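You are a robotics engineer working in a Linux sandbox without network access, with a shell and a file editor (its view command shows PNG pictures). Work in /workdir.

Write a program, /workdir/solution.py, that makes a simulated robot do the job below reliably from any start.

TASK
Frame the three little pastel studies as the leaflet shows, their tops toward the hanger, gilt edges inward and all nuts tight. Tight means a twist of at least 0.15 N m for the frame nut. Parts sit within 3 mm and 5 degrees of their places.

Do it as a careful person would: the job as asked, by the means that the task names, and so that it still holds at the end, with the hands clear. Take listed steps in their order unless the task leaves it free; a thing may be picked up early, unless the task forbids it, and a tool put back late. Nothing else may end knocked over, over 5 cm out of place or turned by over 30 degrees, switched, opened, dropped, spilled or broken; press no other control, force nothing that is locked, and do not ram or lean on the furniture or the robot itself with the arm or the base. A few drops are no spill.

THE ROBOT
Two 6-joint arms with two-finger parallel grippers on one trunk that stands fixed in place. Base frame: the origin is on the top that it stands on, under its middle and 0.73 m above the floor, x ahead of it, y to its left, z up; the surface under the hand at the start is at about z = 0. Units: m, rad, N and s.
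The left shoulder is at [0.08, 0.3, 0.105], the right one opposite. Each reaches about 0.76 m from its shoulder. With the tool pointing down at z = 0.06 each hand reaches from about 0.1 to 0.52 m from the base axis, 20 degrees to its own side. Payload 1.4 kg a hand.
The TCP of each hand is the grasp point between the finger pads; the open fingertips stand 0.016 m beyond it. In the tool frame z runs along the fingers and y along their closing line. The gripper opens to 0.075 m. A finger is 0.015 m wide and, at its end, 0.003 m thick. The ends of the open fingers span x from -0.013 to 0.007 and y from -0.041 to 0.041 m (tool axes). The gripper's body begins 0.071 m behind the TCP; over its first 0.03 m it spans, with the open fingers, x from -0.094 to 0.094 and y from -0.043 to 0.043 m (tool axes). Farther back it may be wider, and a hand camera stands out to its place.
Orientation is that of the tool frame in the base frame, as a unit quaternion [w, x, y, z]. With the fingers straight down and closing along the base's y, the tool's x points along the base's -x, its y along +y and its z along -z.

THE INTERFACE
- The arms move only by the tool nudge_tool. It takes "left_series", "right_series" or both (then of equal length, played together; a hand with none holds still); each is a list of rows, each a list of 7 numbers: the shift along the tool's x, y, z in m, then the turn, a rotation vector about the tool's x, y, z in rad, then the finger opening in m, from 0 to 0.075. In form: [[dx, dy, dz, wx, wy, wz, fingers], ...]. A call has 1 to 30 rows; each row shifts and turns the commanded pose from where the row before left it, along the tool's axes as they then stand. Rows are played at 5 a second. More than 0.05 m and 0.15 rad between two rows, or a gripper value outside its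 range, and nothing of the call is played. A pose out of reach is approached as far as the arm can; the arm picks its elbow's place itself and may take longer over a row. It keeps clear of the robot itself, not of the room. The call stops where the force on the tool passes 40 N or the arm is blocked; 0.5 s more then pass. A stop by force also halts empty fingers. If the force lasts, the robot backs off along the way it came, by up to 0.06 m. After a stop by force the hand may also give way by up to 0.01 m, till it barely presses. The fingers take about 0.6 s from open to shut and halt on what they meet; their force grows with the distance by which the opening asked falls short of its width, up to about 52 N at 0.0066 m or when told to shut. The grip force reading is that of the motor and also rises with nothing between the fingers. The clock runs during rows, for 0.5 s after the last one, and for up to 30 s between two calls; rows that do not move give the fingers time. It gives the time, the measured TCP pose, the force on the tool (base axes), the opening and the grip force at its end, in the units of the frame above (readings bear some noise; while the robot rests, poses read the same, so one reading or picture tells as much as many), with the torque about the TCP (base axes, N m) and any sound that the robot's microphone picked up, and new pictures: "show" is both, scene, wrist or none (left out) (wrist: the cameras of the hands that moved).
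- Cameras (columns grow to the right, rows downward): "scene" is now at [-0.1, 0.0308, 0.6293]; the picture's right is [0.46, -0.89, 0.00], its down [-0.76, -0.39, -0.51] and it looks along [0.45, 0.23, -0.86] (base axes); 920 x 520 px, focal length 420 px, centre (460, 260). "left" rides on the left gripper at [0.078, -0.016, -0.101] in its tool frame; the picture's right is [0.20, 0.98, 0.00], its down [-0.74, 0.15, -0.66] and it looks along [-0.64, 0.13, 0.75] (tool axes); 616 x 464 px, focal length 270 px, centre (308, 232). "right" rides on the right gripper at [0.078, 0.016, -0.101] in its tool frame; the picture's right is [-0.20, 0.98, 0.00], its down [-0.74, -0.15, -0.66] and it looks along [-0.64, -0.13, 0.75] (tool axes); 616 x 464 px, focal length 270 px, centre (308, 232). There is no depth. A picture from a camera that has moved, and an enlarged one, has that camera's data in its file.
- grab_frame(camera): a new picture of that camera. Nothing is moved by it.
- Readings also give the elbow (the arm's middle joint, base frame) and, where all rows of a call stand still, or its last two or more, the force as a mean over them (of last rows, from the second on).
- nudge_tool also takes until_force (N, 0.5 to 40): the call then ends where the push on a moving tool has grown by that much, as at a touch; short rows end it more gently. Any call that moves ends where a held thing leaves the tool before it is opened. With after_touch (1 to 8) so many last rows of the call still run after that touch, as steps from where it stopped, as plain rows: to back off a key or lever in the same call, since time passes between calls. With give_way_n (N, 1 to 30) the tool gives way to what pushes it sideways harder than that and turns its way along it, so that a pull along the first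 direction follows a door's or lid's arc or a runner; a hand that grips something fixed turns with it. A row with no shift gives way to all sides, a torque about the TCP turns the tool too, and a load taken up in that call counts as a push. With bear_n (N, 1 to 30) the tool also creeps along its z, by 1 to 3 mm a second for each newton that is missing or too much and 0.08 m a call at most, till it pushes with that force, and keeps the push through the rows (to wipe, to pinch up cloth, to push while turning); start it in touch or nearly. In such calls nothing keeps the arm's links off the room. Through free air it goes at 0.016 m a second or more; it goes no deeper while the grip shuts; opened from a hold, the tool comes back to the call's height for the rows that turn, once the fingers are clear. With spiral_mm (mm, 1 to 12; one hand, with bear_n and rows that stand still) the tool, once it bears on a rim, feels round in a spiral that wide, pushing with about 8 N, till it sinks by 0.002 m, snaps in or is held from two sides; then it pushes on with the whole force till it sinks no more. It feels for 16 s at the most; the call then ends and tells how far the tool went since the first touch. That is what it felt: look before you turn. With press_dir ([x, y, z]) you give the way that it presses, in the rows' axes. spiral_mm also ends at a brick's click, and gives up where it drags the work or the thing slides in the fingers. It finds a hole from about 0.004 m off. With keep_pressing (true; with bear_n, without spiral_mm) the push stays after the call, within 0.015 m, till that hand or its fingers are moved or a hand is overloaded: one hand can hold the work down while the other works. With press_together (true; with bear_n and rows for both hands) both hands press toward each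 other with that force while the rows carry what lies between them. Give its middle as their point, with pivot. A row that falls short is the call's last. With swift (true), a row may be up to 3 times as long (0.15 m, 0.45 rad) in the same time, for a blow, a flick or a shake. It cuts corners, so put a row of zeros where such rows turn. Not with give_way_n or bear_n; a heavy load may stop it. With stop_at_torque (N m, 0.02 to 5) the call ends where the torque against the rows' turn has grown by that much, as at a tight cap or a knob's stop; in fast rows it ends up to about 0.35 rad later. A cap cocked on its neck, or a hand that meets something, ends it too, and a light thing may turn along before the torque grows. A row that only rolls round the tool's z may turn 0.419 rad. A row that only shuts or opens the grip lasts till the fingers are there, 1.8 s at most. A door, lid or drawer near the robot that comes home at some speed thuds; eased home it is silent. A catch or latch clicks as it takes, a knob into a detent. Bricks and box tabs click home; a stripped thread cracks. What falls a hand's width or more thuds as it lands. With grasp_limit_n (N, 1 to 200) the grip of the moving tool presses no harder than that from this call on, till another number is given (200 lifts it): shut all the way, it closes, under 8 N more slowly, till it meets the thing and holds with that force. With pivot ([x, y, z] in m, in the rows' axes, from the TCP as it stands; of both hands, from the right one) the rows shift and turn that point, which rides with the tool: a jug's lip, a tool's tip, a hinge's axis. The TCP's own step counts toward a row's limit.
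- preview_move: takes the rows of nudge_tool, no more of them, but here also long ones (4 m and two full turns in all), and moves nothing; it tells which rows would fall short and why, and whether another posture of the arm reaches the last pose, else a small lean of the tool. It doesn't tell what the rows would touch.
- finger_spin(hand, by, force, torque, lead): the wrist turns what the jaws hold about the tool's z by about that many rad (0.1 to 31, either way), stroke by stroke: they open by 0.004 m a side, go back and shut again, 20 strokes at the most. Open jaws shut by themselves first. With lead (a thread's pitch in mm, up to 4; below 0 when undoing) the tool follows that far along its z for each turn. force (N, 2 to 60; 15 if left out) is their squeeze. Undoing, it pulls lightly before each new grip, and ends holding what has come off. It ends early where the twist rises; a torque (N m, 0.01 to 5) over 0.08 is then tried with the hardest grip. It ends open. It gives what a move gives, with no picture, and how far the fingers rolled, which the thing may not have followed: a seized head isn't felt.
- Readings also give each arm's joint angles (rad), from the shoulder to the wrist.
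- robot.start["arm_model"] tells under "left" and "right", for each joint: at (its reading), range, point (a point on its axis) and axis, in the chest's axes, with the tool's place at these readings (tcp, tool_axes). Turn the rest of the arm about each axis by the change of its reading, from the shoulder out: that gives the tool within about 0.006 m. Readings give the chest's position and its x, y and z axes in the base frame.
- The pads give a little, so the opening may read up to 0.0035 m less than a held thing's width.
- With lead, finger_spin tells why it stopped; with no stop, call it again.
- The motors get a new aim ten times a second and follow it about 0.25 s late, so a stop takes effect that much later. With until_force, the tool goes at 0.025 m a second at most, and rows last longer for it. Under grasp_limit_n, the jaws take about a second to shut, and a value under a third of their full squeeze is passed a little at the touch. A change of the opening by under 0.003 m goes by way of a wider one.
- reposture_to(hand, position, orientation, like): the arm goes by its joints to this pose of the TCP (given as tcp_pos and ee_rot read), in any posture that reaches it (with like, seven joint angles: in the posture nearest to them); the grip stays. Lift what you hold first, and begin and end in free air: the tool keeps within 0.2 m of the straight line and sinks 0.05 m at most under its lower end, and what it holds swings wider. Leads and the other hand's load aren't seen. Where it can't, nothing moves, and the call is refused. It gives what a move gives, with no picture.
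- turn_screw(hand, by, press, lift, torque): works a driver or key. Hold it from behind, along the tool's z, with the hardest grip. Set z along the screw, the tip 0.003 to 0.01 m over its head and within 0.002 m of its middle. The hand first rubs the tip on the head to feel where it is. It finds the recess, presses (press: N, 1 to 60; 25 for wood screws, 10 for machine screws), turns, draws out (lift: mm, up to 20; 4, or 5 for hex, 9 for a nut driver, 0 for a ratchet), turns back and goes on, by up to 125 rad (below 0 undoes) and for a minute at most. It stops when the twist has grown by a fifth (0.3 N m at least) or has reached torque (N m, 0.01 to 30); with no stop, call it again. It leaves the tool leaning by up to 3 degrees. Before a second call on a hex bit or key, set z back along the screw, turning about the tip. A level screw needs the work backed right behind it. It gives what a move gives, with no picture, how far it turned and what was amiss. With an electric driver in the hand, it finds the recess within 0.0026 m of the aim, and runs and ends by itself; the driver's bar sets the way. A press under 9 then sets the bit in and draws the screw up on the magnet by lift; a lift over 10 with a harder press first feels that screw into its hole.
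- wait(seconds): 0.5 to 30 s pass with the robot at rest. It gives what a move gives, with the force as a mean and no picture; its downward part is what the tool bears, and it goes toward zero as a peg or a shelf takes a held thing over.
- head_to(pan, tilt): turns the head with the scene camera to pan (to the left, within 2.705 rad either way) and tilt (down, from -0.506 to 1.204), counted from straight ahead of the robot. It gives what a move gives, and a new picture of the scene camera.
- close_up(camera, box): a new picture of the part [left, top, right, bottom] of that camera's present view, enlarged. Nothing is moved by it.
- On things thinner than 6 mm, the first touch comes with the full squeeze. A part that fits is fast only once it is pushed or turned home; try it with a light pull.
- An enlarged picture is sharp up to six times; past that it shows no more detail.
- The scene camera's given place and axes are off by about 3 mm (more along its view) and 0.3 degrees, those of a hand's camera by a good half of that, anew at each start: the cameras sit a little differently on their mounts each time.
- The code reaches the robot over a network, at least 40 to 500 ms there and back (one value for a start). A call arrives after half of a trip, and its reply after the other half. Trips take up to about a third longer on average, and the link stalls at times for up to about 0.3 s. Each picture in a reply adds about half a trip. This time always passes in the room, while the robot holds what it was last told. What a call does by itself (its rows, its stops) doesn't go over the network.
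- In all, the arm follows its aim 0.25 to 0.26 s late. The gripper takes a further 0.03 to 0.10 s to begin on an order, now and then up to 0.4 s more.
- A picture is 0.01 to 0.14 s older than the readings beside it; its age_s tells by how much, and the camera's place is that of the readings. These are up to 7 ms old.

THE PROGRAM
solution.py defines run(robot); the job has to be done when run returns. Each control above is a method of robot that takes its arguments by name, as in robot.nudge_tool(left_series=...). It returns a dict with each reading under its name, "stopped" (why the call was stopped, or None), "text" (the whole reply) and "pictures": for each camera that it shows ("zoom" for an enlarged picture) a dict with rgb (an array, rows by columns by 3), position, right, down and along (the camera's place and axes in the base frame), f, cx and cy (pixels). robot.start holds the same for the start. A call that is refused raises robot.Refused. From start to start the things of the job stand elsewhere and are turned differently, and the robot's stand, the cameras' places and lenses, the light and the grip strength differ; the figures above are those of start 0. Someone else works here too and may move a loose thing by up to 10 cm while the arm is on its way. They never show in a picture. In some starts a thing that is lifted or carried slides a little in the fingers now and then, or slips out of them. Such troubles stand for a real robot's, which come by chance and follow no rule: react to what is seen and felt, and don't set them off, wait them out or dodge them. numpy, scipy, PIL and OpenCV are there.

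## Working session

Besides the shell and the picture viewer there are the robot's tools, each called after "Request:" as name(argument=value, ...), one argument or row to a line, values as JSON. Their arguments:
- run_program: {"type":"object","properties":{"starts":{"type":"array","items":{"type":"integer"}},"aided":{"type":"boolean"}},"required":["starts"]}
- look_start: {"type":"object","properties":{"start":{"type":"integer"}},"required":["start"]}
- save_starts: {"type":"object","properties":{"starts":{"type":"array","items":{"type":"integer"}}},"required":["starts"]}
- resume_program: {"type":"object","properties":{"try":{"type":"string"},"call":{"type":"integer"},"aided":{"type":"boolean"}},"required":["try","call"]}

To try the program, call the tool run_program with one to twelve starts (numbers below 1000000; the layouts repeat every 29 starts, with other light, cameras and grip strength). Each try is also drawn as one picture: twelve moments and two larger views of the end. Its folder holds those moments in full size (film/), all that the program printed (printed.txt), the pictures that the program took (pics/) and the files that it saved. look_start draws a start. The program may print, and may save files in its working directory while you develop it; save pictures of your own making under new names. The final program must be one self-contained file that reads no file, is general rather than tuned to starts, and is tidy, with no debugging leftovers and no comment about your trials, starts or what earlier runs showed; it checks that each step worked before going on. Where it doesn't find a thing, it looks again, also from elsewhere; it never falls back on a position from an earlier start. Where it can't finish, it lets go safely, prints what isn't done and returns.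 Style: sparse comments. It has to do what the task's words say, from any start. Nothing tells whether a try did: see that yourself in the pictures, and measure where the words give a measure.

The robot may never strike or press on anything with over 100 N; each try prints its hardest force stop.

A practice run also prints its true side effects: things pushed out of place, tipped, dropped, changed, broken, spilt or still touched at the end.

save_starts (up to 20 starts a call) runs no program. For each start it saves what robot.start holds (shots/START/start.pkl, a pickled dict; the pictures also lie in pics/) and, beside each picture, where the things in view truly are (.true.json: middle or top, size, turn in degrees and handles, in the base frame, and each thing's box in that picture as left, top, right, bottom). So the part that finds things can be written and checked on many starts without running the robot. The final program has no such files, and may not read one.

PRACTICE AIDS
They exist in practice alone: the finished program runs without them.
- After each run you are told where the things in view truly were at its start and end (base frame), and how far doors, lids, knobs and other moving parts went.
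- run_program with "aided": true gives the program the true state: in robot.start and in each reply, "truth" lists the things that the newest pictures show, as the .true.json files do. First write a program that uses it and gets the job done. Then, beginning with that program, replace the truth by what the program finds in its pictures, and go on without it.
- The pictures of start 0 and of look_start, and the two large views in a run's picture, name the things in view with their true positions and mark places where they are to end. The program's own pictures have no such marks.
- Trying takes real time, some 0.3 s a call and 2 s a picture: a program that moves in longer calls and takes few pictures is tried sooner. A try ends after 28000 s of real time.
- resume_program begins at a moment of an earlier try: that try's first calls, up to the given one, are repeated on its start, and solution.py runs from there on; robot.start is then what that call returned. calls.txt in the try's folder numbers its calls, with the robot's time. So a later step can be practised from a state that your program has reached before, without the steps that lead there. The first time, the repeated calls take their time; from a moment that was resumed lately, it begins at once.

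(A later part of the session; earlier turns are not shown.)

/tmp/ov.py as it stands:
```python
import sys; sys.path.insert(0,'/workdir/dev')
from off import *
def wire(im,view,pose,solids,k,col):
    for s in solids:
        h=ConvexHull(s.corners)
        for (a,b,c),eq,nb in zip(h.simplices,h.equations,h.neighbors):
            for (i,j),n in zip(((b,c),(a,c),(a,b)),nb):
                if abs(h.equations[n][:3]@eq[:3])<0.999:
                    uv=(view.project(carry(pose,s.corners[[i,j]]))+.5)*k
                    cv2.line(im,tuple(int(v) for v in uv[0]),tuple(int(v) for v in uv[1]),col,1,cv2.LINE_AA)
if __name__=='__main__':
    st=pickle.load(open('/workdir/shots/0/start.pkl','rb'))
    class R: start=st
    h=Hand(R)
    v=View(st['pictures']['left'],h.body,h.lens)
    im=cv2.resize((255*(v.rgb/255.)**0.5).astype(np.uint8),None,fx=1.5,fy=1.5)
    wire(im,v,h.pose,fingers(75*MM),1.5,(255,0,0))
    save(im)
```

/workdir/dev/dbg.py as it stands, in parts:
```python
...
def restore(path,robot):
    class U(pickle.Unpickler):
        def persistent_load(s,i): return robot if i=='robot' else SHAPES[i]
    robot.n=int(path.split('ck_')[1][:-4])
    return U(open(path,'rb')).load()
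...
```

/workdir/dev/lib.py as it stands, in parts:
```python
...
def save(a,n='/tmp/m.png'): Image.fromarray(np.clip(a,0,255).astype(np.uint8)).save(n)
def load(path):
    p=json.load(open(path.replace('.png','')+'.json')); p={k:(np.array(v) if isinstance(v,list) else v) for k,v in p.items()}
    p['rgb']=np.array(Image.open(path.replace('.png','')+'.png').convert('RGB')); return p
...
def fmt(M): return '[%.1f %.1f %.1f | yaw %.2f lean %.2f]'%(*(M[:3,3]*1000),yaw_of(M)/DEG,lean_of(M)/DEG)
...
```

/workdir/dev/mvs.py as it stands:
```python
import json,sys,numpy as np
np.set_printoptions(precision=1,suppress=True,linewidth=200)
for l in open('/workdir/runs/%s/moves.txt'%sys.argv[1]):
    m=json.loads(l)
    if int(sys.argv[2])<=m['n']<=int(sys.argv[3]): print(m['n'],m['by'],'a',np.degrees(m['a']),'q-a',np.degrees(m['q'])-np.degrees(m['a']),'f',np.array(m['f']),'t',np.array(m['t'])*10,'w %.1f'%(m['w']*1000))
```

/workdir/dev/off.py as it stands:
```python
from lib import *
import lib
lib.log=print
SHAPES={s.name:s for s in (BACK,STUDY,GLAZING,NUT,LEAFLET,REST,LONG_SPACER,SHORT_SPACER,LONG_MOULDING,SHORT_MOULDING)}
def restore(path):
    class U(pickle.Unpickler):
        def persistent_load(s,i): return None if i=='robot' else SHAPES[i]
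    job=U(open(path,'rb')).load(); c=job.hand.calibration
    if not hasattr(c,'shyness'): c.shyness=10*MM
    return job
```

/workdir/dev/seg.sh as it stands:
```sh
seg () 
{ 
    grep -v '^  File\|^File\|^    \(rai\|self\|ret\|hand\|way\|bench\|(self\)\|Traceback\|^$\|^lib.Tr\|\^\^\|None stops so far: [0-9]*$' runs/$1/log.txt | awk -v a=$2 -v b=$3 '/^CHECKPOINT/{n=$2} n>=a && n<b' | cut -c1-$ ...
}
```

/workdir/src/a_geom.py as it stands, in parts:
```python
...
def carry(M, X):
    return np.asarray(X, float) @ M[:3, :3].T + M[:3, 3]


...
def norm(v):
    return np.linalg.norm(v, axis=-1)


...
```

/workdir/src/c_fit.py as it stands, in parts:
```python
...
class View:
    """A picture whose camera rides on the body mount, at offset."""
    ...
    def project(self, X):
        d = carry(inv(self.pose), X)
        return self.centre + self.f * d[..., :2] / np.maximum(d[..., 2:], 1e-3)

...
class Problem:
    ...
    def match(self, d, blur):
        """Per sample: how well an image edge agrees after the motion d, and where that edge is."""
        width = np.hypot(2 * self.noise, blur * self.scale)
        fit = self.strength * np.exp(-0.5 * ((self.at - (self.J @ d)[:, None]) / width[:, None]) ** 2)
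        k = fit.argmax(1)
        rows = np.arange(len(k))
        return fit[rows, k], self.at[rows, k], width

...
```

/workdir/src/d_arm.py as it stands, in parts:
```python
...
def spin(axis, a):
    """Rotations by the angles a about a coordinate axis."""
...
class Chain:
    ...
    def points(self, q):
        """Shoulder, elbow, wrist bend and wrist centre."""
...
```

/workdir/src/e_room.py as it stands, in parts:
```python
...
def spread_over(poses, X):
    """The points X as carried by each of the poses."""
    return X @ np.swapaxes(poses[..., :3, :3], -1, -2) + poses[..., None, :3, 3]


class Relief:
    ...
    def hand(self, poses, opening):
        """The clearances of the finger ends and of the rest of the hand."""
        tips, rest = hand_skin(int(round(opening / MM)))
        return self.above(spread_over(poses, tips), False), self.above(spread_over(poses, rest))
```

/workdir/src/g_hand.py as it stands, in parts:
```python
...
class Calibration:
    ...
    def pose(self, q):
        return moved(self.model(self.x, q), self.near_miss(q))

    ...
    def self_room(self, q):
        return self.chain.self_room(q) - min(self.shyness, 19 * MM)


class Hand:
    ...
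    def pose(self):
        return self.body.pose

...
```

View /tmp/m.png

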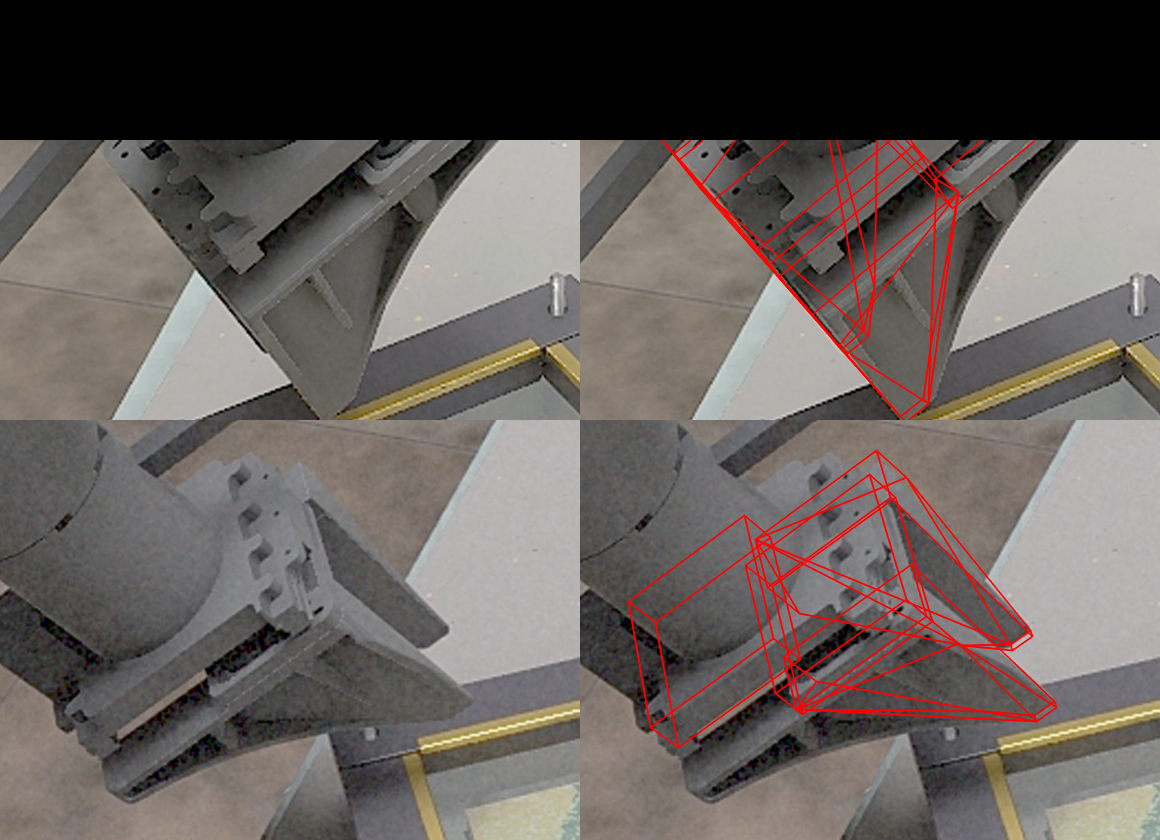

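```bash
cd /workdir; cat > /tmp/ov4.py <<'E'
import sys,re; sys.path.insert(0,'/workdir/dev'); sys.path.insert(0,'/tmp')
from ov import *
out=pickle.load(open('/tmp/side.pkl','rb')); ims=[]
for i,side in ((1,1),(0,1),(0,-1),(7,1)):
    o=out[i]; j=restore(o[2]); v=View(load(o[3]),j.bench.head); h=j.hand
    x,z=np.meshgrid(np.arange(-110,30,0.25),np.arange(-85,25,0.25))
    X=np.stack([x*MM,0*x+side*h.width/2,z*MM],-1)
    uv=v.project(carry(h.pose,X)).astype(np.float32)
    im=cv2.remap((255*(v.rgb/255.)**0.45).astype(np.uint8),uv[...,0],uv[...,1],cv2.INTER_CUBIC)
    for a in range(-100,21,20): im[::4,(a+110)*4]=(255,0,0); cv2.putText(im,str(a),((a+110)*4,12),0,0.4,(255,255,0))
    for a in range(-80,21,20): im[(a+85)*4,::4]=(255,0,0); cv2.putText(im,str(a),(0,(a+85)*4),0,0.4,(255,255,0))
    ims.append(im)
save(np.vstack([np.hstack(ims[:2]),np.hstack(ims[2:])]))
E
python3 /tmp/ov4.py
```

```text
(no output)
```

View /tmp/m.png

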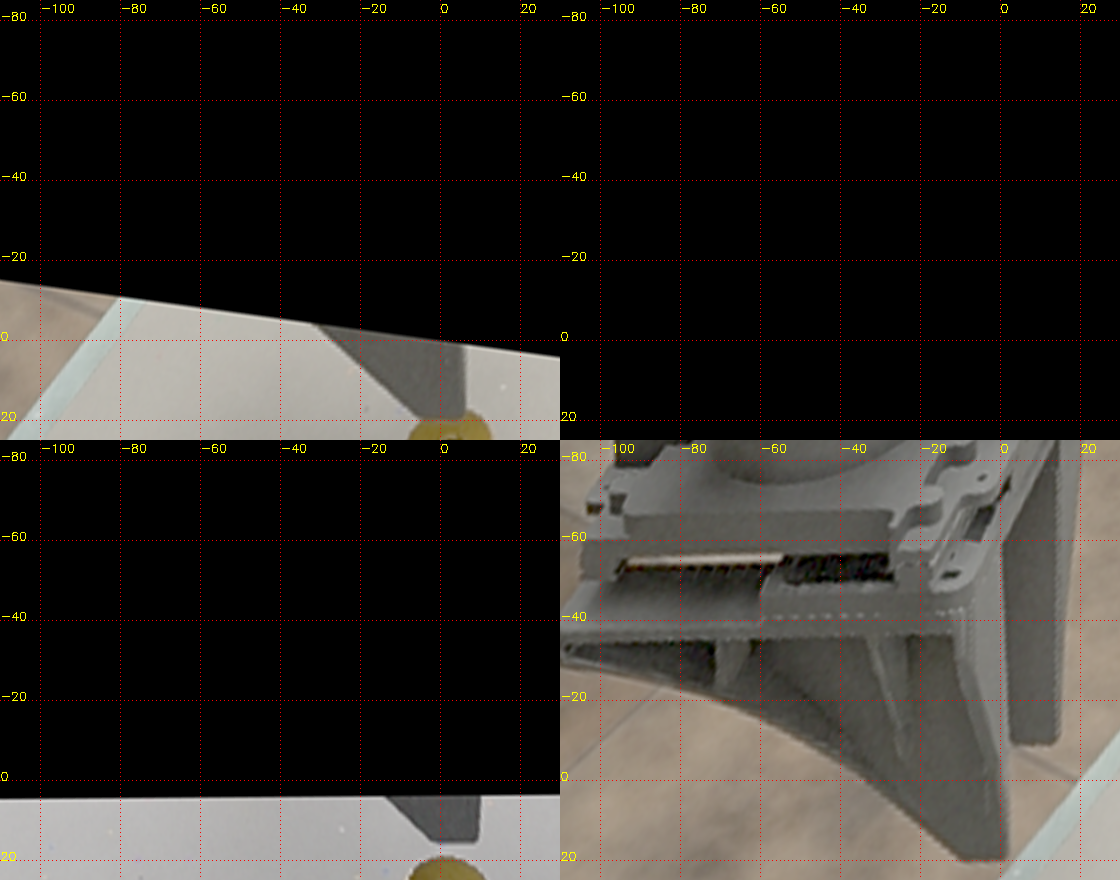

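```bash
cd /workdir; grep 'PLAN\|^TROUBLE\|TIGHT\|CHECKPOINT' runs/049_start46/log.txt | cut -c1-130 | awk '/CHECKPOINT/{printf " @%s\n",$2;next}{printf "%s | ",$0}' | sed -n '14,34p'; grep 'PLAN\|^TROUBLE\|TIGHT\|CHECKPOINT' runs/049_start12/log.txt | cut -c1-130 | awk '/CHECKPOINT/{printf " @%s\n",$2;next}{printf "%s | ",$0}' | sed -n '1,6p'; grep -h 'left the tool' runs/04[69]_*/log.txt | grep -c '^TROUBLE'
```

```text
PLAN place long moulding 2.2623448878970778 [28.4 0.0 20.3 | yaw 0.00 lean 170.00] [0.0 68.0 33.0 | yaw 180.00 lean 0.00] | TROUBLE the arm stopped: stopped in row 8 (left hand): the held thing left the tool; the commanded pose is now the measured one |  @427
PLAN place long moulding 2.215178387060915 [28.4 0.0 20.3 | yaw 0.00 lean 170.00] [0.0 68.0 33.0 | yaw 180.00 lean 0.00] |  @501
PLAN place short moulding 0.16524096058719215 [-1.7 0.0 20.8 | yaw 0.00 lean 170.00] [-125.0 0.0 33.0 | yaw -90.00 lean 0.00] |  @553
PLAN shift [508.2 175.8 9.0 | yaw 43.01 lean 0.02] [371.6 196.8 9.0 | yaw 33.77 lean 0.02] long moulding [0.8 68.2 33.0 | yaw -179 |  @589
PLAN place short moulding 4.101481315935342 [31.7 0.0 19.2 | yaw 0.00 lean 150.00] [125.0 0.0 33.0 | yaw 90.00 lean 0.00] |  @621
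PLAN place nut 0.0 [0.0 0.0 21.5 | yaw 0.00 lean 180.00] [-125.0 68.0 47.0 | yaw -60.00 lean 0.00] | TROUBLE the arm stopped: stopped in row 9 (left hand): the held thing left the tool; the commanded pose is now the measured one |  @634
PLAN place nut 0.0 [0.0 0.0 21.5 | yaw 0.00 lean 180.00] [-125.0 68.0 47.0 | yaw -120.00 lean 0.00] | TROUBLE missed the nut |  @646
PLAN place nut 0.0005991153022789278 [0.0 0.0 21.5 | yaw 0.00 lean 180.00] [-125.0 68.0 47.0 | yaw 180.00 lean 0.00] | TROUBLE no free way |  @661
PLAN place nut 0.013384981019329736 [0.0 0.0 21.5 | yaw 0.00 lean 180.00] [-125.0 68.0 47.0 | yaw 100.00 lean 0.00] | TROUBLE the nut is not where it was |  @671
PLAN place nut 0.0 [0.0 0.0 21.5 | yaw 0.00 lean 180.00] [-125.0 68.0 47.0 | yaw -40.00 lean 0.00] | TROUBLE the nut is not where it was |  @679
PLAN place nut 1.107053400694914e-05 [0.0 0.0 21.5 | yaw 0.00 lean 180.00] [-125.0 68.0 47.0 | yaw 0.00 lean 0.00] | TROUBLE the nut is not where it was |  @687
PLAN place nut 0.0 [0.0 0.0 21.5 | yaw 0.00 lean 180.00] [-125.0 68.0 47.0 | yaw -20.00 lean 0.00] |  @725
PLAN tighten [-125.0 68.0 47.0 | yaw 0.00 lean 0.00] 25 | TIGHT True 6.222222222222223 |  @801
PLAN rake [667.6 216.8 26.9 | yaw 0.17 lean 2.71] [679.3 214.2 52.9 | yaw -97.77 lean 134.00] [-69.4, 9.5, -0.0] | TROUBLE the nut is not where it was |  @812
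PLAN rake [667.7 216.8 26.9 | yaw 0.15 lean 2.71] [679.3 214.2 52.9 | yaw -97.77 lean 134.00] [-69.4, 9.5, -0.0] | TROUBLE the nut is not where it was |  @827
PLAN rake [667.7 216.8 26.9 | yaw 0.17 lean 2.71] [679.3 214.3 52.9 | yaw -97.77 lean 134.00] [-69.4, 9.5, -0.0] | TROUBLE the nut is not where it was |  @842
PLAN rake [667.7 216.9 26.9 | yaw 0.18 lean 2.71] [679.3 214.3 52.9 | yaw -97.77 lean 134.00] [-69.4, 9.5, -0.0] | TROUBLE the nut is not where it was |  @857
PLAN rake [667.7 216.8 26.9 | yaw 0.18 lean 2.71] [679.3 214.2 52.9 | yaw -97.77 lean 134.00] [-69.4, 9.5, -0.0] | TROUBLE the nut is not where it was |  @872
PLAN rake [667.7 216.8 26.9 | yaw 0.18 lean 2.71] [679.3 214.2 52.9 | yaw -97.77 lean 134.00] [-69.4, 9.5, -0.0] | TROUBLE the nut is not where it was |  @887
PLAN rake [667.7 216.8 26.9 | yaw 0.20 lean 2.71] [679.3 214.2 52.9 | yaw -97.77 lean 134.00] [-69.4, 9.5, -0.0] | TROUBLE the nut is not where it was |  @902
PLAN place pear 0.0 [0.0 0.0 21.5 | yaw 0.00 lean 180.00] [-74.1 0.1 12.7 | yaw 0.00 lean 4.72] |  @42
PLAN place hill 0.3614831842416266 [0.0 1.7 21.8 | yaw 90.00 lean 170.00] [73.6 0.1 14.5 | yaw 0.00 lean 8.38] |  @74
PLAN place birch 0.5432943159616548 [-0.5 0.0 22.1 | yaw 90.00 lean 177.00] [-0.1 0.1 12.7 | yaw 0.00 lean 4.72] | TROUBLE the arm stopped: stopped in row 7 (left hand): the held thing left the tool; the commanded pose is now the measured one |  @88
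PLAN place birch 0.5982985602854465 [-0.5 0.0 22.1 | yaw 90.00 lean 177.00] [-0.1 0.1 12.7 | yaw 0.00 lean 4.72] |  @119
PLAN fetch long spacer [736.4 303.7 9.0 | yaw 178.18 lean 0.00] [554.6 312.1 9.0 | yaw 179.22 lean 0.00] [129.2 -0.0 20.9 | yaw 18 |  @142
PLAN place long spacer 0.27882921788992426 [15.1 -0.0 20.8 | yaw 180.00 lean 170.00] [0.0 68.0 12.0 | yaw 180.00 lean 0.00] |  @177
5
```

```bash
cd /workdir; . dev/seg.sh; seg 049_start46 621 661 200 | grep -v '^    [a-z~^]' | cut -c1-230 | head -60; python3 dev/mvs.py 049_start46 628 636
```

```text
CHECKPOINT 621 step t=0 pics 258 cpu 111 wall 1792
 fit#622 strays reach 4 bbac:0.73/86 lmou:0.85/206 lmou:0.94/182 smou:0.85/145 smou:0.93/114 hhil:0.85/71 bbir:0.90/73 ppea:0.96/44 nnut:0.98/26 nnut:1.00/24 nnut:1.00/18 nnut:1.00/17 rres:1.00/43
      back moved [0.2 0.0 0.0 | 0.00 -0.00 0.02] sd [0.1 0.1 0.0 | 0.00 0.00 0.04] [381.4 197.5 9.0 | yaw 33.36 lean 0.01]
      nut moved [-0.1 -0.0 -0.0 | 0.00 -0.00 0.00] sd [0.3 0.3 0.0 | 0.00 0.00 0.70] [269.9 323.8 9.0 | yaw -0.03 lean 0.00]
      nut moved [-0.0 -0.1 -0.0 | 0.00 0.00 0.00] sd [0.3 0.3 0.0 | 0.00 0.00 0.70] [326.0 323.6 9.0 | yaw 0.13 lean 0.00]
      nut moved [-0.2 -0.0 -0.0 | -0.00 0.00 0.00] sd [0.5 0.4 0.0 | 0.00 0.00 0.70] [690.3 222.6 9.0 | yaw -0.09 lean 0.00]
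      nut moved [-0.2 -0.1 -0.0 | -0.00 0.00 -0.00] sd [0.5 0.4 0.0 | 0.00 0.00 0.70] [750.1 222.5 9.0 | yaw -0.09 lean 0.00]
PLAN place nut 0.0 [0.0 0.0 21.5 | yaw 0.00 lean 180.00] [-125.0 68.0 47.0 | yaw -60.00 lean 0.00]
 fit#626 look reach 21 bbac:0.81/47 lspa:0.00/16 lmou:0.95/78 lmou:1.00/119 bbir:0.99/9 ppea:0.97/37 nnut:0.96/42 nnut:0.95/30
      hand moved [0.5 0.3 1.4 | -0.06 -0.20 0.03] sd [0.2 0.1 0.2 | 0.06 0.09 0.05] [327.2 323.3 66.3 | yaw -158.60 lean 179.79]
 fit#626 look reach 5 bbac:0.83/83 lspa:0.00/16 lmou:0.95/78 lmou:0.93/260 smou:0.84/31 hhil:0.69/41 bbir:0.83/62 ppea:0.96/63 nnut:0.98/98 nnut:0.97/54
      hand moved [-0.0 0.1 0.1 | 0.01 0.01 0.00] sd [0.2 0.1 0.2 | 0.06 0.09 0.05] [327.1 323.3 66.4 | yaw -164.11 lean 179.80]
      nut moved [-0.1 0.2 -0.0 | -0.00 -0.00 -0.00] sd [0.2 0.1 0.0 | 0.00 0.00 1.00] [325.9 323.7 9.0 | yaw 0.13 lean 0.00]
around nut [0.4 -0.4 0.6 | 0.08 0.03 0.06]
grip nut 0.0212 [-0.9 0.6 -0.1 | 0.10 0.26 0.12]
 fit#632 look reach 22 bbac:0.77/27 lspa:0.00/16 lspa:0.00/19 lmou:0.93/73 lmou:1.00/59 bbir:0.94/16 ppea:0.97/18 nnut:0.83/50 nnut:0.82/21
      hand moved [0.3 -0.3 -0.7 | -0.11 0.06 -0.02] sd [0.1 0.1 0.2 | 0.09 0.11 0.07] [325.4 324.0 29.6 | yaw 35.13 lean 179.68]
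 fit#632 look reach 4 bbac:0.86/60 lspa:0.00/16 lspa:0.00/19 lmou:0.93/73 lmou:0.91/178 smou:0.84/31 hhil:0.67/27 bbir:0.83/63 ppea:0.96/44 nnut:0.92/106 nnut:0.99/21
      hand moved [0.1 0.1 0.1 | 0.04 -0.02 -0.02] sd [0.1 0.2 0.3 | 0.09 0.12 0.07] [325.4 324.1 29.8 | yaw 19.42 lean 179.69]
      nut moved [1.0 1.0 0.0 | -0.00 -0.00 -0.00] sd [0.3 0.3 0.2 | 0.10 0.10 1.00] [326.9 324.7 9.0 | yaw 0.13 lean 0.00]
   #634 nudge_tool stopped= stopped in row 9 (left hand): the held thing left the tool; the commanded pose is now the measured one stopped in row 9 (left hand): the held thing left the tool; the comma
TROUBLE the arm stopped: stopped in row 9 (left hand): the held thing left the tool; the commanded pose is now the measured one
rn self.place(slot, part, grip, place)
CHECKPOINT 634 trouble t=859 pics 263 cpu 113 wall 1828
 fit#639 strays reach 4 bbac:0.79/149 lmou:0.81/391 lmou:1.00/318 smou:0.86/281 smou:0.94/277 hhil:0.81/102 bbir:0.89/136 ppea:0.97/85 nnut:0.99/55 nnut:1.00/50 nnut:1.00/26 rres:1.00/83
      back moved [0.0 0.0 0.0 | 0.00 -0.01 -0.01] sd [0.0 0.0 0.0 | 0.00 0.00 0.02] [381.5 197.6 9.0 | yaw 33.35 lean 0.01]
      nut moved [0.0 0.0 0.0 | -0.00 0.00 0.00] sd [0.2 0.2 0.0 | 0.00 0.00 0.70] [269.9 323.8 9.0 | yaw -0.03 lean 0.00]
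      nut moved [-0.2 0.0 -0.0 | -0.00 0.00 -0.00] sd [0.2 0.2 0.0 | 0.00 0.00 0.70] [690.3 222.7 9.0 | yaw -0.09 lean 0.00]
      nut moved [-0.1 -0.0 -0.0 | -0.00 0.00 -0.00] sd [0.3 0.2 0.0 | 0.00 0.00 0.70] [750.2 222.5 9.0 | yaw -0.09 lean 0.00]
PLAN place nut 0.0 [0.0 0.0 21.5 | yaw 0.00 lean 180.00] [-125.0 68.0 47.0 | yaw -120.00 lean 0.00]
 fit#642 look reach 20 bbac:0.94/55 lspa:0.00/25 lmou:0.99/108 lmou:1.00/97 smou:0.72/44 smou:0.78/18 hhil:0.84/24 bbir:0.96/52 ppea:0.92/30 nnut:0.78/9 nnut:0.19/31 rres:0.99/14
      hand moved [2.4 0.3 -0.6 | -0.04 -0.70 0.00] sd [0.2 0.2 0.3 | 0.11 0.06 0.05] [259.1 312.4 90.1 | yaw 75.35 lean 176.52]
 fit#642 look reach 13 bbac:0.91/79 lspa:0.00/25 lmou:0.99/108 lmou:0.92/221 smou:0.72/94 smou:0.78/18 hhil:0.84/24 bbir:0.94/79 ppea:0.94/50 nnut:0.94/42 nnut:0.68/84 rres:0.99/14
      hand moved [0.1 0.0 0.0 | -0.00 0.01 -0.02] sd [0.2 0.2 0.3 | 0.11 0.06 0.05] [259.2 312.4 90.1 | yaw 75.09 lean 176.51]
      nut moved [3.6 3.1 -6.5 | 0.80 -0.66 0.12] sd [1.1 1.0 1.7 | 1.85 1.77 3.95] [257.2 312.9 30.5 | yaw 0.98 lean 2.81]
 fit#642 refit reach 16 nnut:0.68/84
      nut moved [0.0 0.0 -0.0 | 0.00 -0.00 0.05] sd [0.1 0.1 0.0 | 0.00 0.00 2.49] [257.2 312.9 30.5 | yaw 1.03 lean 2.81]
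polish nut 0.68/0.83 -> 0.68/0.83 [0.0 0.0 -0.0 | 0.00 -0.00 0.05]
around nut [0.4 -0.6 0.9 | -0.20 -0.31 -0.20]
grip nut 0.0 [-0.1 -0.4 0.6 | -0.04 -0.12 -0.15]
TROUBLE missed the nut
CHECKPOINT 646 trouble t=881 pics 268 cpu 118 wall 1856
 fit#651 strays reach 4 bbac:0.83/149 lmou:0.81/391 lmou:1.00/318 smou:0.86/281 smou:0.94/277 hhil:0.81/102 bbir:0.90/136 ppea:0.97/85 nnut:0.98/35 nnut:0.99/56 nnut:1.00/50 nnut:1.00/26 rres:1.00/83
      back moved [-0.0 0.0 0.0 | 0.00 -0.01 0.00] sd [0.0 0.0 0.0 | 0.00 0.00 0.02] [381.4 197.6 9.0 | yaw 33.35 lean 0.02]
      nut moved [-0.1 -0.1 -0.0 | 0.00 -0.00 0.00] sd [0.2 0.2 0.0 | 0.00 0.00 0.70] [269.8 323.8 9.0 | yaw -0.03 lean 0.00]
      nut moved [0.2 0.2 -0.0 | -0.00 0.00 0.00] sd [0.2 0.2 0.0 | 0.00 0.00 0.70] [257.4 313.1 30.5 | yaw 0.98 lean 2.81]
      nut moved [0.0 -0.0 -0.0 | -0.00 0.00 0.00] sd [0.2 0.2 0.0 | 0.00 0.00 0.70] [690.3 222.6 9.0 | yaw -0.09 lean 0.00]
      nut moved [-0.0 0.0 -0.0 | -0.00 0.00 -0.00] sd [0.3 0.2 0.0 | 0.00 0.00 0.70] [750.2 222.5 9.0 | yaw -0.09 lean 0.00]
PLAN place nut 0.0005991153022789278 [0.0 0.0 21.5 | yaw 0.00 lean 180.00] [-125.0 68.0 47.0 | yaw 180.00 lean 0.00]
 fit#654 look reach 21 bbac:0.73/44 lmou:1.00/134 smou:0.91/54 hhil:0.82/18 nnut:0.82/11 nnut:0.16/37
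      hand moved [-1.7 0.4 1.8 | -0.80 0.00 -0.01] sd [0.3 0.3 0.4 | 0.25 0.10 0.10] [269.5 326.4 63.4 | yaw 99.75 lean 178.79]
 fit#654 look reach 5 bbac:0.80/67 lmou:0.95/259 smou:0.75/51 smou:0.90/55 sspa:0.00/9 hhil:0.81/17 bbir:0.95/35 ppea:0.95/19 nnut:0.96/36 nnut:0.60/81
      hand moved [-0.0 0.5 -0.5 | -0.61 -0.07 -0.20] sd [0.3 0.3 0.4 | 0.31 0.10 0.11] [269.5 326.9 62.9 | yaw 116.19 lean 178.22]
      nut moved [-0.0 0.1 0.0 | -0.00 0.00 0.01] sd [0.2 0.2 0.0 | 0.00 0.00 1.00] [269.8 323.9 9.0 | yaw -0.02 lean 0.00]
around nut [-0.4 0.8 0.3 | -0.00 -0.02 0.08]
grip nut 0.0224 [-1.0 0.6 -1.0 | 0.03 0.51 0.01]
 fit#660 look reach 22 bbac:0.78/40 lmou:1.00/90 smou:0.80/36 nnut:0.23/42
      hand moved [-1.1 -1.6 -1.2 | -0.19 -0.47 0.17] sd [0.4 0.2 0.5 | 0.29 0.11 0.09] [267.6 322.9 28.3 | yaw 108.73 lean 179.83]
 fit#660 look reach 4 bbac:0.79/64 lmou:0.94/215 smou:0.75/51 smou:0.81/38 bbir:0.93/28 ppea:0.95/19 nnut:0.30/53
      hand moved [-0.1 -0.1 -0.0 | 0.01 -0.01 0.00] sd [0.4 0.2 0.5 | 0.38 0.13 0.11] [267.5 322.8 28.3 | yaw 117.83 lean 179.84]
628 settle/reach_for a [  1.3  12.9 112.5  58.4  91.1 -29.9] q-a [-0.  -0.1 -0.6  0.6 -0.2  0.2] f [-0.6  0.3  1. ] t [-0.3  0.3 -0.3] w 42.2
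629 settle/reach_for a [  1.4  13.1 113.2  57.6  91.2 -30. ] q-a [ 0.1  0.  -0.6  0.5 -0.   0.3] f [0.  1.  3.1] t [-1.   1.   0.4] w 42.2
630 grip/take a [  1.4  13.1 113.2  57.6  91.2 -30. ] q-a [-0.1  0.  -0.4  0.6 -0.   0.2] f [0.3 0.1 0.5] t [-0.2 -0.8  0.3] w 21.2
633 go/place a [  1.2  12.2 111.5  60.3  91.3 -30.1] q-a [ 0.1  0.5 -0.   0.1 -0.   0.1] f [-1.5  0.6 -2.5] t [ 0.  -0.5 -0.1] w 21.2
634 travel/place a [ 17.6   5.6 107.3  71.6  91.1 -25.8] q-a [0. 0. 0. 0. 0. 0.] f [-2.2 -0.4 -1.7] t [-0.1  0.   0.4] w 0.0
635 work/run a [ 17.6   5.  101.   78.5  91.1 -25.8] q-a [ 0.1  0.3  0.1 -0.2  0.  -0.2] f [ 0.1  0.5 -1.9] t [-0.1 -0.8 -0.4] w 0.0
636 work/run a [-57.3  27.4  62.6  86.   89.6   0.4] q-a [ 0.2  0.1 -0.6  0.2  0.1 -0.2] f [-2.  -1.7 -0.7] t [ 0.3  0.2 -0.3] w 0.0
```

```bash
cd /workdir; cat >> dev/off.py <<'E'
def zooms(run):
    run='/workdir/runs/'+run
    idx=[int(l.split()[0]) for l in open(run+'/calls.txt') if 'close_up' in l]
    return dict(zip(idx,sorted(glob.glob(run+'/pics/*_zoom.png'),key=lambda f:int(f.split('/')[-1].split('_')[0]))))
E
python3 - <<'E'
import sys; sys.path.insert(0,'/workdir/dev')
from off import *
z=zooms('049_start46'); print([k for k in z if 630<k<700])
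save(np.vstack([load(z[k])['rgb'] for k in (637,638)]))
E
```

```text
[632, 637, 638, 639, 642, 649, 650, 651, 654, 660, 666, 667, 668, 671, 674, 675, 676, 679, 682, 683, 684, 687, 690, 691, 692, 695]
```

View /tmp/m.png

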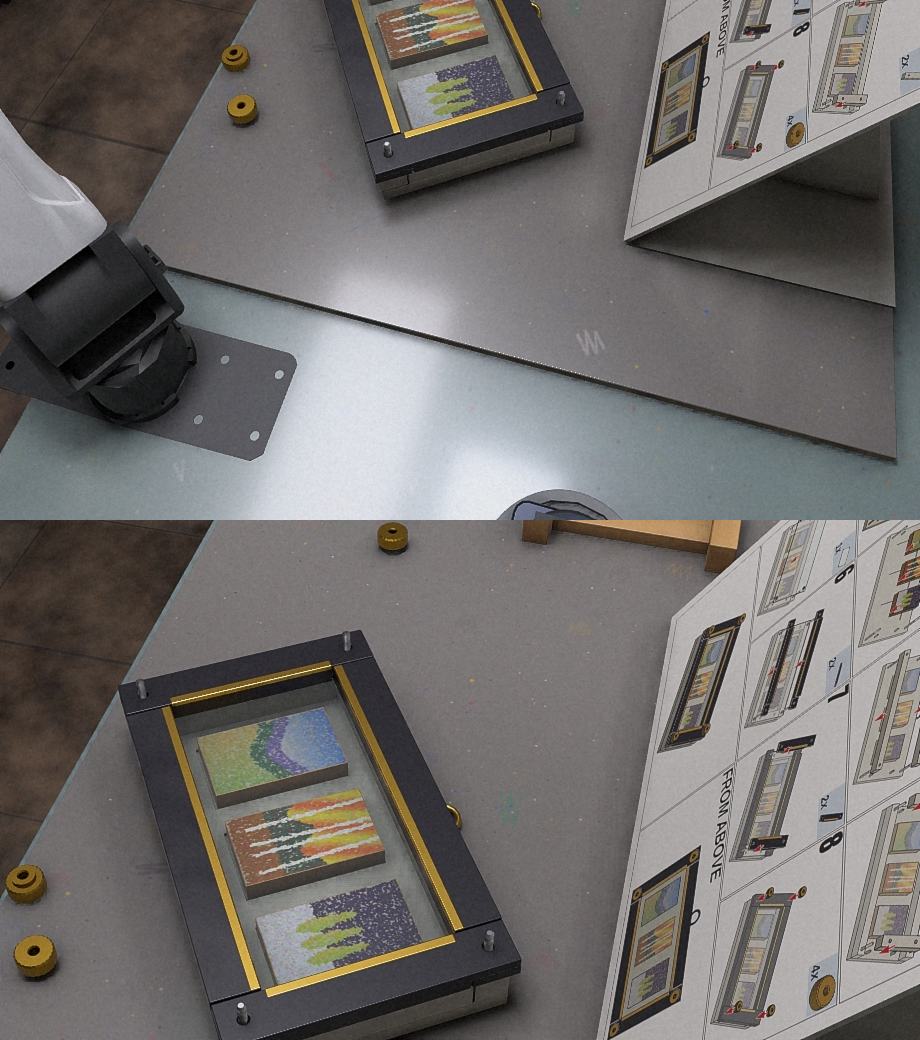

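```bash
cd /workdir; cat > /tmp/sc.py <<'E'
import sys,re; sys.path.insert(0,'/workdir/dev')
from off import *
j=restore('/workdir/runs/049_start12/ck_972.pkl'); c=j.hand.chain
def parts(q):
    X = spread_over(c.pose(q), KEEP_OUT[:, :3])
    by_arm = (X - c.points(q)[0][..., None, :]) @ spin(2, -q[..., 0]) @ spin(1, q[..., 1])
    by_base = X - c.foot * [1, 1, 0]
    return (norm(by_arm - np.clip(by_arm, *ARM_CORE)) - ARM_RADIUS-KEEP_OUT[:,3])*1e3, (norm(by_base - np.clip(by_base, *BASE))-KEEP_OUT[:,3])*1e3,by_base
allq=[];bl=[]
for run in sorted(glob.glob('/workdir/runs/04[69]_*')):
    mv=[json.loads(l) for l in open(run+'/moves.txt')]
    stops={int(m.group(1)):l for l in open(run+'/log.txt') for m in [re.match(r'   #(\d+) nudge',l)] if m and "robot's body" in l}
    for m in mv:
        q=np.array(m['q'])
        if m['n'] in stops:
            a,b,X=parts(q); bl.append(q)
            print(run[-11:],m['n'],m['by'],(q/DEG).round(0),'arm',a.round(0),'base',b.round(0),'blocked' if 'blocked' in stops[m['n']] else stops[m['n']][-45:-1],'w %.0f'%(m['w']*1e3),fmt(c.pose(q)))
        else: allq.append(q)
pickle.dump((np.array(allq),np.array(bl)),open('/tmp/q.pkl','wb'))
r=c.self_room(np.array(allq)); print((r<0.03).sum(),len(r))
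for q in np.array(allq)[np.argsort(r)[:200:8]]:
    a,b,X=parts(q); print((q/DEG).round(0),'arm',a.round(0),'base',b.round(0))
E
python3 /tmp/sc.py
```

```text
/046_start0 519 travel/reach_for [ 22. -39. 141.  71.  86. 102.] arm [156.  22.  53.  37. 103.] base [165.  52.  85.  30. 105.] blocked w 46 [173.0 196.5 82.6 | yaw 174.12 lean 172.22]
/046_start0 532 settle/reach_for [ 63.  -6. 134.  65.  94. -23.] arm [ 12. 102.  51.  99.  57.] base [91. 89. 23. 73.  8.]  by 0.003 m and 0.017 rad) / stops so far: 1 w 46 [147.5 196.3 41.0 | yaw -77.94 lean 166.74]
/046_start0 542 go/reach_for [-63.   5. 142.  67.  72.  27.] arm [42.  5. 43. 23. 79.] base [118. -10.  32.   0.  78.]  by 0.006 m and 0.017 rad) / stops so far: 1 w 46 [152.8 327.3 30.2 | yaw 89.00 lean 141.82]
/046_start0 549 travel/reach_for [-61.   1. 140.  73.  71.  27.] arm [44. -4. 37.  7. 71.] base [136.   6.  40.   4.  81.] rt by 0.003 m and 0.0 rad) / stops so far: 1 w 46 [156.0 320.3 51.9 | yaw 90.25 lean 140.71]
046_start14 603 go/reach_for [ 18. -37. 144.  72.  95. 110.] arm [140.   6.  39.  23.  90.] base [145.  39.  77.  27. 104.]  robot's body; short by 0.007 m and 0.0 rad) w 46 [178.5 232.2 60.8 | yaw 14.65 lean 174.72]
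046_start14 613 go/reach_for [ 21. -36. 144.  70.  90. 111.] arm [153.  19.  45.  36.  98.] base [157.  41.  77.  26. 103.]  robot's body; short by 0.005 m and 0.0 rad) w 46 [177.2 210.0 62.9 | yaw -155.34 lean 177.51]
046_start14 623 go/reach_for [ 23. -34. 145.  69.  94. 114.] arm [147.  14.  43.  35.  97.] base [145.  32.  72.  26. 103.]  robot's body; short by 0.005 m and 0.0 rad) w 46 [177.5 219.0 49.9 | yaw 43.41 lean 175.81]
046_start14 633 go/reach_for [ 20. -37. 144.  70.  90. 111.] arm [149.  15.  43.  33.  96.] base [154.  40.  76.  26. 103.]  robot's body; short by 0.004 m and 0.0 rad) w 46 [177.2 214.7 61.8 | yaw -116.09 lean 177.60]
046_start17 608 travel/reach_for [ 24. -35. 142.  72.  98. 101.] arm [133.   3.  43.  18.  90.] base [133.  41.  77.  25.  99.] blocked w 46 [172.9 228.0 63.1 | yaw 42.52 lean 172.38]
046_start17 615 travel/reach_for [ 19. -34. 140.  78.  95. 106.] arm [137.   3.  36.   6.  76.] base [142.  48.  76.  17.  91.]  by 0.012 m and 0.017 rad) / stops so far: 1 w 46 [164.1 236.3 71.3 | yaw 136.86 lean 173.11]
046_start17 622 travel/reach_for [ 19. -33. 140.  79.  96. 106.] arm [136.   3.  35.   5.  75.] base [140.  47.  75.  16.  90.]  by 0.019 m and 0.035 rad) / stops so far: 1 w 46 [163.2 237.5 69.8 | yaw 142.95 lean 172.20]
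046_start17 629 travel/reach_for [ 17. -34. 140.  77.  91. 104.] arm [142.   8.  38.  12.  81.] base [149.  49.  77.  19.  93.]  by 0.019 m and 0.035 rad) / stops so far: 1 w 46 [165.5 227.7 72.7 | yaw -162.90 lean 176.65]
046_start17 636 travel/reach_for [ 15. -34. 141.  74.  87. 102.] arm [146.  12.  41.  22.  88.] base [154.  47.  76.  19.  94.]  by 0.018 m and 0.035 rad) / stops so far: 1 w 46 [167.5 217.2 69.5 | yaw -1.39 lean 176.21]
046_start17 643 travel/reach_for [-54.  -2. 139.  76.  72.  29.] arm [48. -4. 37. -0. 67.] base [146.  20.  51.   6.  83.]  by 0.008 m and 0.017 rad) / stops so far: 1 w 46 [157.2 314.6 62.5 | yaw 82.53 lean 143.70]
046_start17 653 go/reach_for [-55.   4. 140.  75.  70.  26.] arm [44. -5. 37.  3. 69.] base [142.  12.  47.   5.  82.] rt by 0.005 m and 0.0 rad) / stops so far: 1 w 46 [157.0 307.9 56.8 | yaw 83.07 lean 137.48]
/046_start5 552 travel/reach_for [ 24. -34. 142.  68.  90. 103.] arm [155.  24.  59.  42. 110.] base [157.  46.  84.  32. 109.] blocked w 46 [180.1 198.6 67.7 | yaw -134.74 lean 175.66]
/046_start5 559 travel/reach_for [ 20. -36. 141.  75.  87. 106.] arm [150.  14.  41.  24.  89.] base [157.  47.  75.  18.  93.]  by 0.016 m and 0.017 rad) / stops so far: 1 w 46 [164.5 209.1 74.2 | yaw 68.56 lean 177.47]
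/046_start5 566 travel/reach_for [ 21. -35. 141.  74.  87. 106.] arm [152.  17.  44.  28.  92.] base [158.  46.  75.  19.  94.]  by 0.015 m and 0.017 rad) / stops so far: 1 w 46 [165.6 205.4 72.7 | yaw 61.07 lean 177.31]
/046_start5 573 travel/reach_for [ 18. -37. 142.  73.  83. 103.] arm [155.  20.  46.  34.  96.] base [164.  48.  77.  22.  97.]  by 0.018 m and 0.035 rad) / stops so far: 1 w 46 [167.2 199.3 76.2 | yaw 88.69 lean 172.54]
/049_start4 546 go/reach_for [ 69.  -5. 134.  65.  96. -18.] arm [ 3. 95. 48. 93. 56.] base [85. 77. 16. 61.  0.]  robot's body; short by 0.007 m and 0.0 rad) w 46 [134.4 194.1 38.3 | yaw -95.20 lean 164.56]
049_start49 596 travel/reach_for [ 24. -38. 142.  71.  87. 106.] arm [156.  23.  52.  38. 103.] base [163.  48.  81.  27. 103.] blocked w 46 [172.3 195.4 77.4 | yaw 178.16 lean 173.65]
049_start56 562 travel/reach_for [ 25. -40. 140.  74.  86. 114.] arm [165.  29.  50.  39.  98.] base [176.  56.  84.  30. 103.] blocked w 46 [168.8 193.0 89.6 | yaw 157.82 lean 172.75]
/049_start8 520 travel/reach_for [ 17. -36. 141.  74.  85. 105.] arm [155.  20.  47.  31.  95.] base [166.  52.  82.  26. 101.] blocked w 46 [171.7 207.5 78.5 | yaw 93.79 lean 175.07]
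92 7000
[-54.  -6. 135.  83.  72.  29.] arm [ 53.  -4.  37. -13.  61.] base [169.  44.  64.  18.  88.]
[ 69.  -5. 133.  66.  96. -18.] arm [ 6. 98. 51. 94. 57.] base [89. 81. 21. 64.  4.]
[ 63.   9. 131.  71. 104. -26.] arm [ 24. 110.  46. 101.  45.] base [111.  97.  14.  86.  15.]
[ 14. -28. 147.  62.  92.  99.] arm [139.  15.  54.  46. 112.] base [134.  33.  79.  37. 114.]
[ 65.   3. 130.  65.  96. -26.] arm [ 28. 121.  65. 117.  71.] base [93. 97. 28. 81. 16.]
[ 23. -35. 142.  73.  94. 114.] arm [152.  17.  46.  30.  94.] base [154.  44.  79.  27. 104.]
[ 15. -29. 141.  70.  92. 100.] arm [149.  20.  58.  35. 106.] base [152.  52.  91.  40. 116.]
[ 64.   9. 124.  78. 104. -24.] arm [ 31. 118.  57. 103.  47.] base [136. 111.  37.  90.  22.]
[ 64.   1. 130.  62.  93. -22.] arm [ 24. 122.  75. 121.  84.] base [82. 98. 38. 82. 27.]
[ 66.  -2. 132.  59.  96. -22.] arm [ 26. 127.  77. 129.  90.] base [ 77. 102.  39.  91.  33.]
[ 86.  -5. 130.  66. 102. -55.] arm [ 91. 147.  62. 142.  73.] base [132. 115.  36.  98.  28.]
[ 59.  -7. 133.  58.  89. -28.] arm [ 29. 127.  74. 129.  88.] base [ 83. 108.  44.  95.  37.]
[ 24. -27. 143.  57.  82. -66.] arm [ 67. 116.  31. 123.  59.] base [103. 142.  53. 134.  64.]
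[ 61. -18. 142.  33.  77. -22.] arm [ 35. 156. 112. 181. 153.] base [ 31. 128.  80. 138. 105.]
[ 14. -26. 146.  55.  94.  82.] arm [131.  32.  79.  67. 135.] base [123.  53. 100.  66. 135.]
[ 65.   8. 128.  64. 100. -23.] arm [ 36. 136.  82. 133.  89.] base [ 91. 111.  42.  97.  33.]
[ 65.   8. 127.  64. 100. -23.] arm [ 36. 136.  83. 133.  88.] base [ 93. 112.  43.  98.  34.]
[ 28. -21. 142.  57.  84. -58.] arm [ 57. 116.  34. 122.  60.] base [ 97. 136.  48. 127.  56.]
[ 24. -38. 135.  77.  87. 106.] arm [171.  37.  64.  38. 105.] base [186.  74. 101.  43. 114.]
[ 25. -40. 133.  80.  86. 113.] arm [181.  45.  64.  42. 102.] base [199.  84. 105.  50. 116.]
[ 32. -22. 143.  52.  86. -58.] arm [ 62. 126.  43. 135.  74.] base [101. 143.  52. 138.  67.]
[ 27. -24. 141.  55.  82. -63.] arm [ 71. 128.  44. 135.  71.] base [111. 150.  61. 142.  72.]
[ 27. -23. 143.  53.  82. -63.] arm [ 69. 129.  45. 138.  75.] base [106. 149.  58. 143.  72.]
[ 26. -20. 142.  54.  78. -67.] arm [ 73. 130.  45. 139.  75.] base [107. 145.  55. 137.  67.]
[ 23. -19. 141.  54.  78. -65.] arm [ 70. 129.  46. 137.  74.] base [102. 148.  59. 139.  68.]
```

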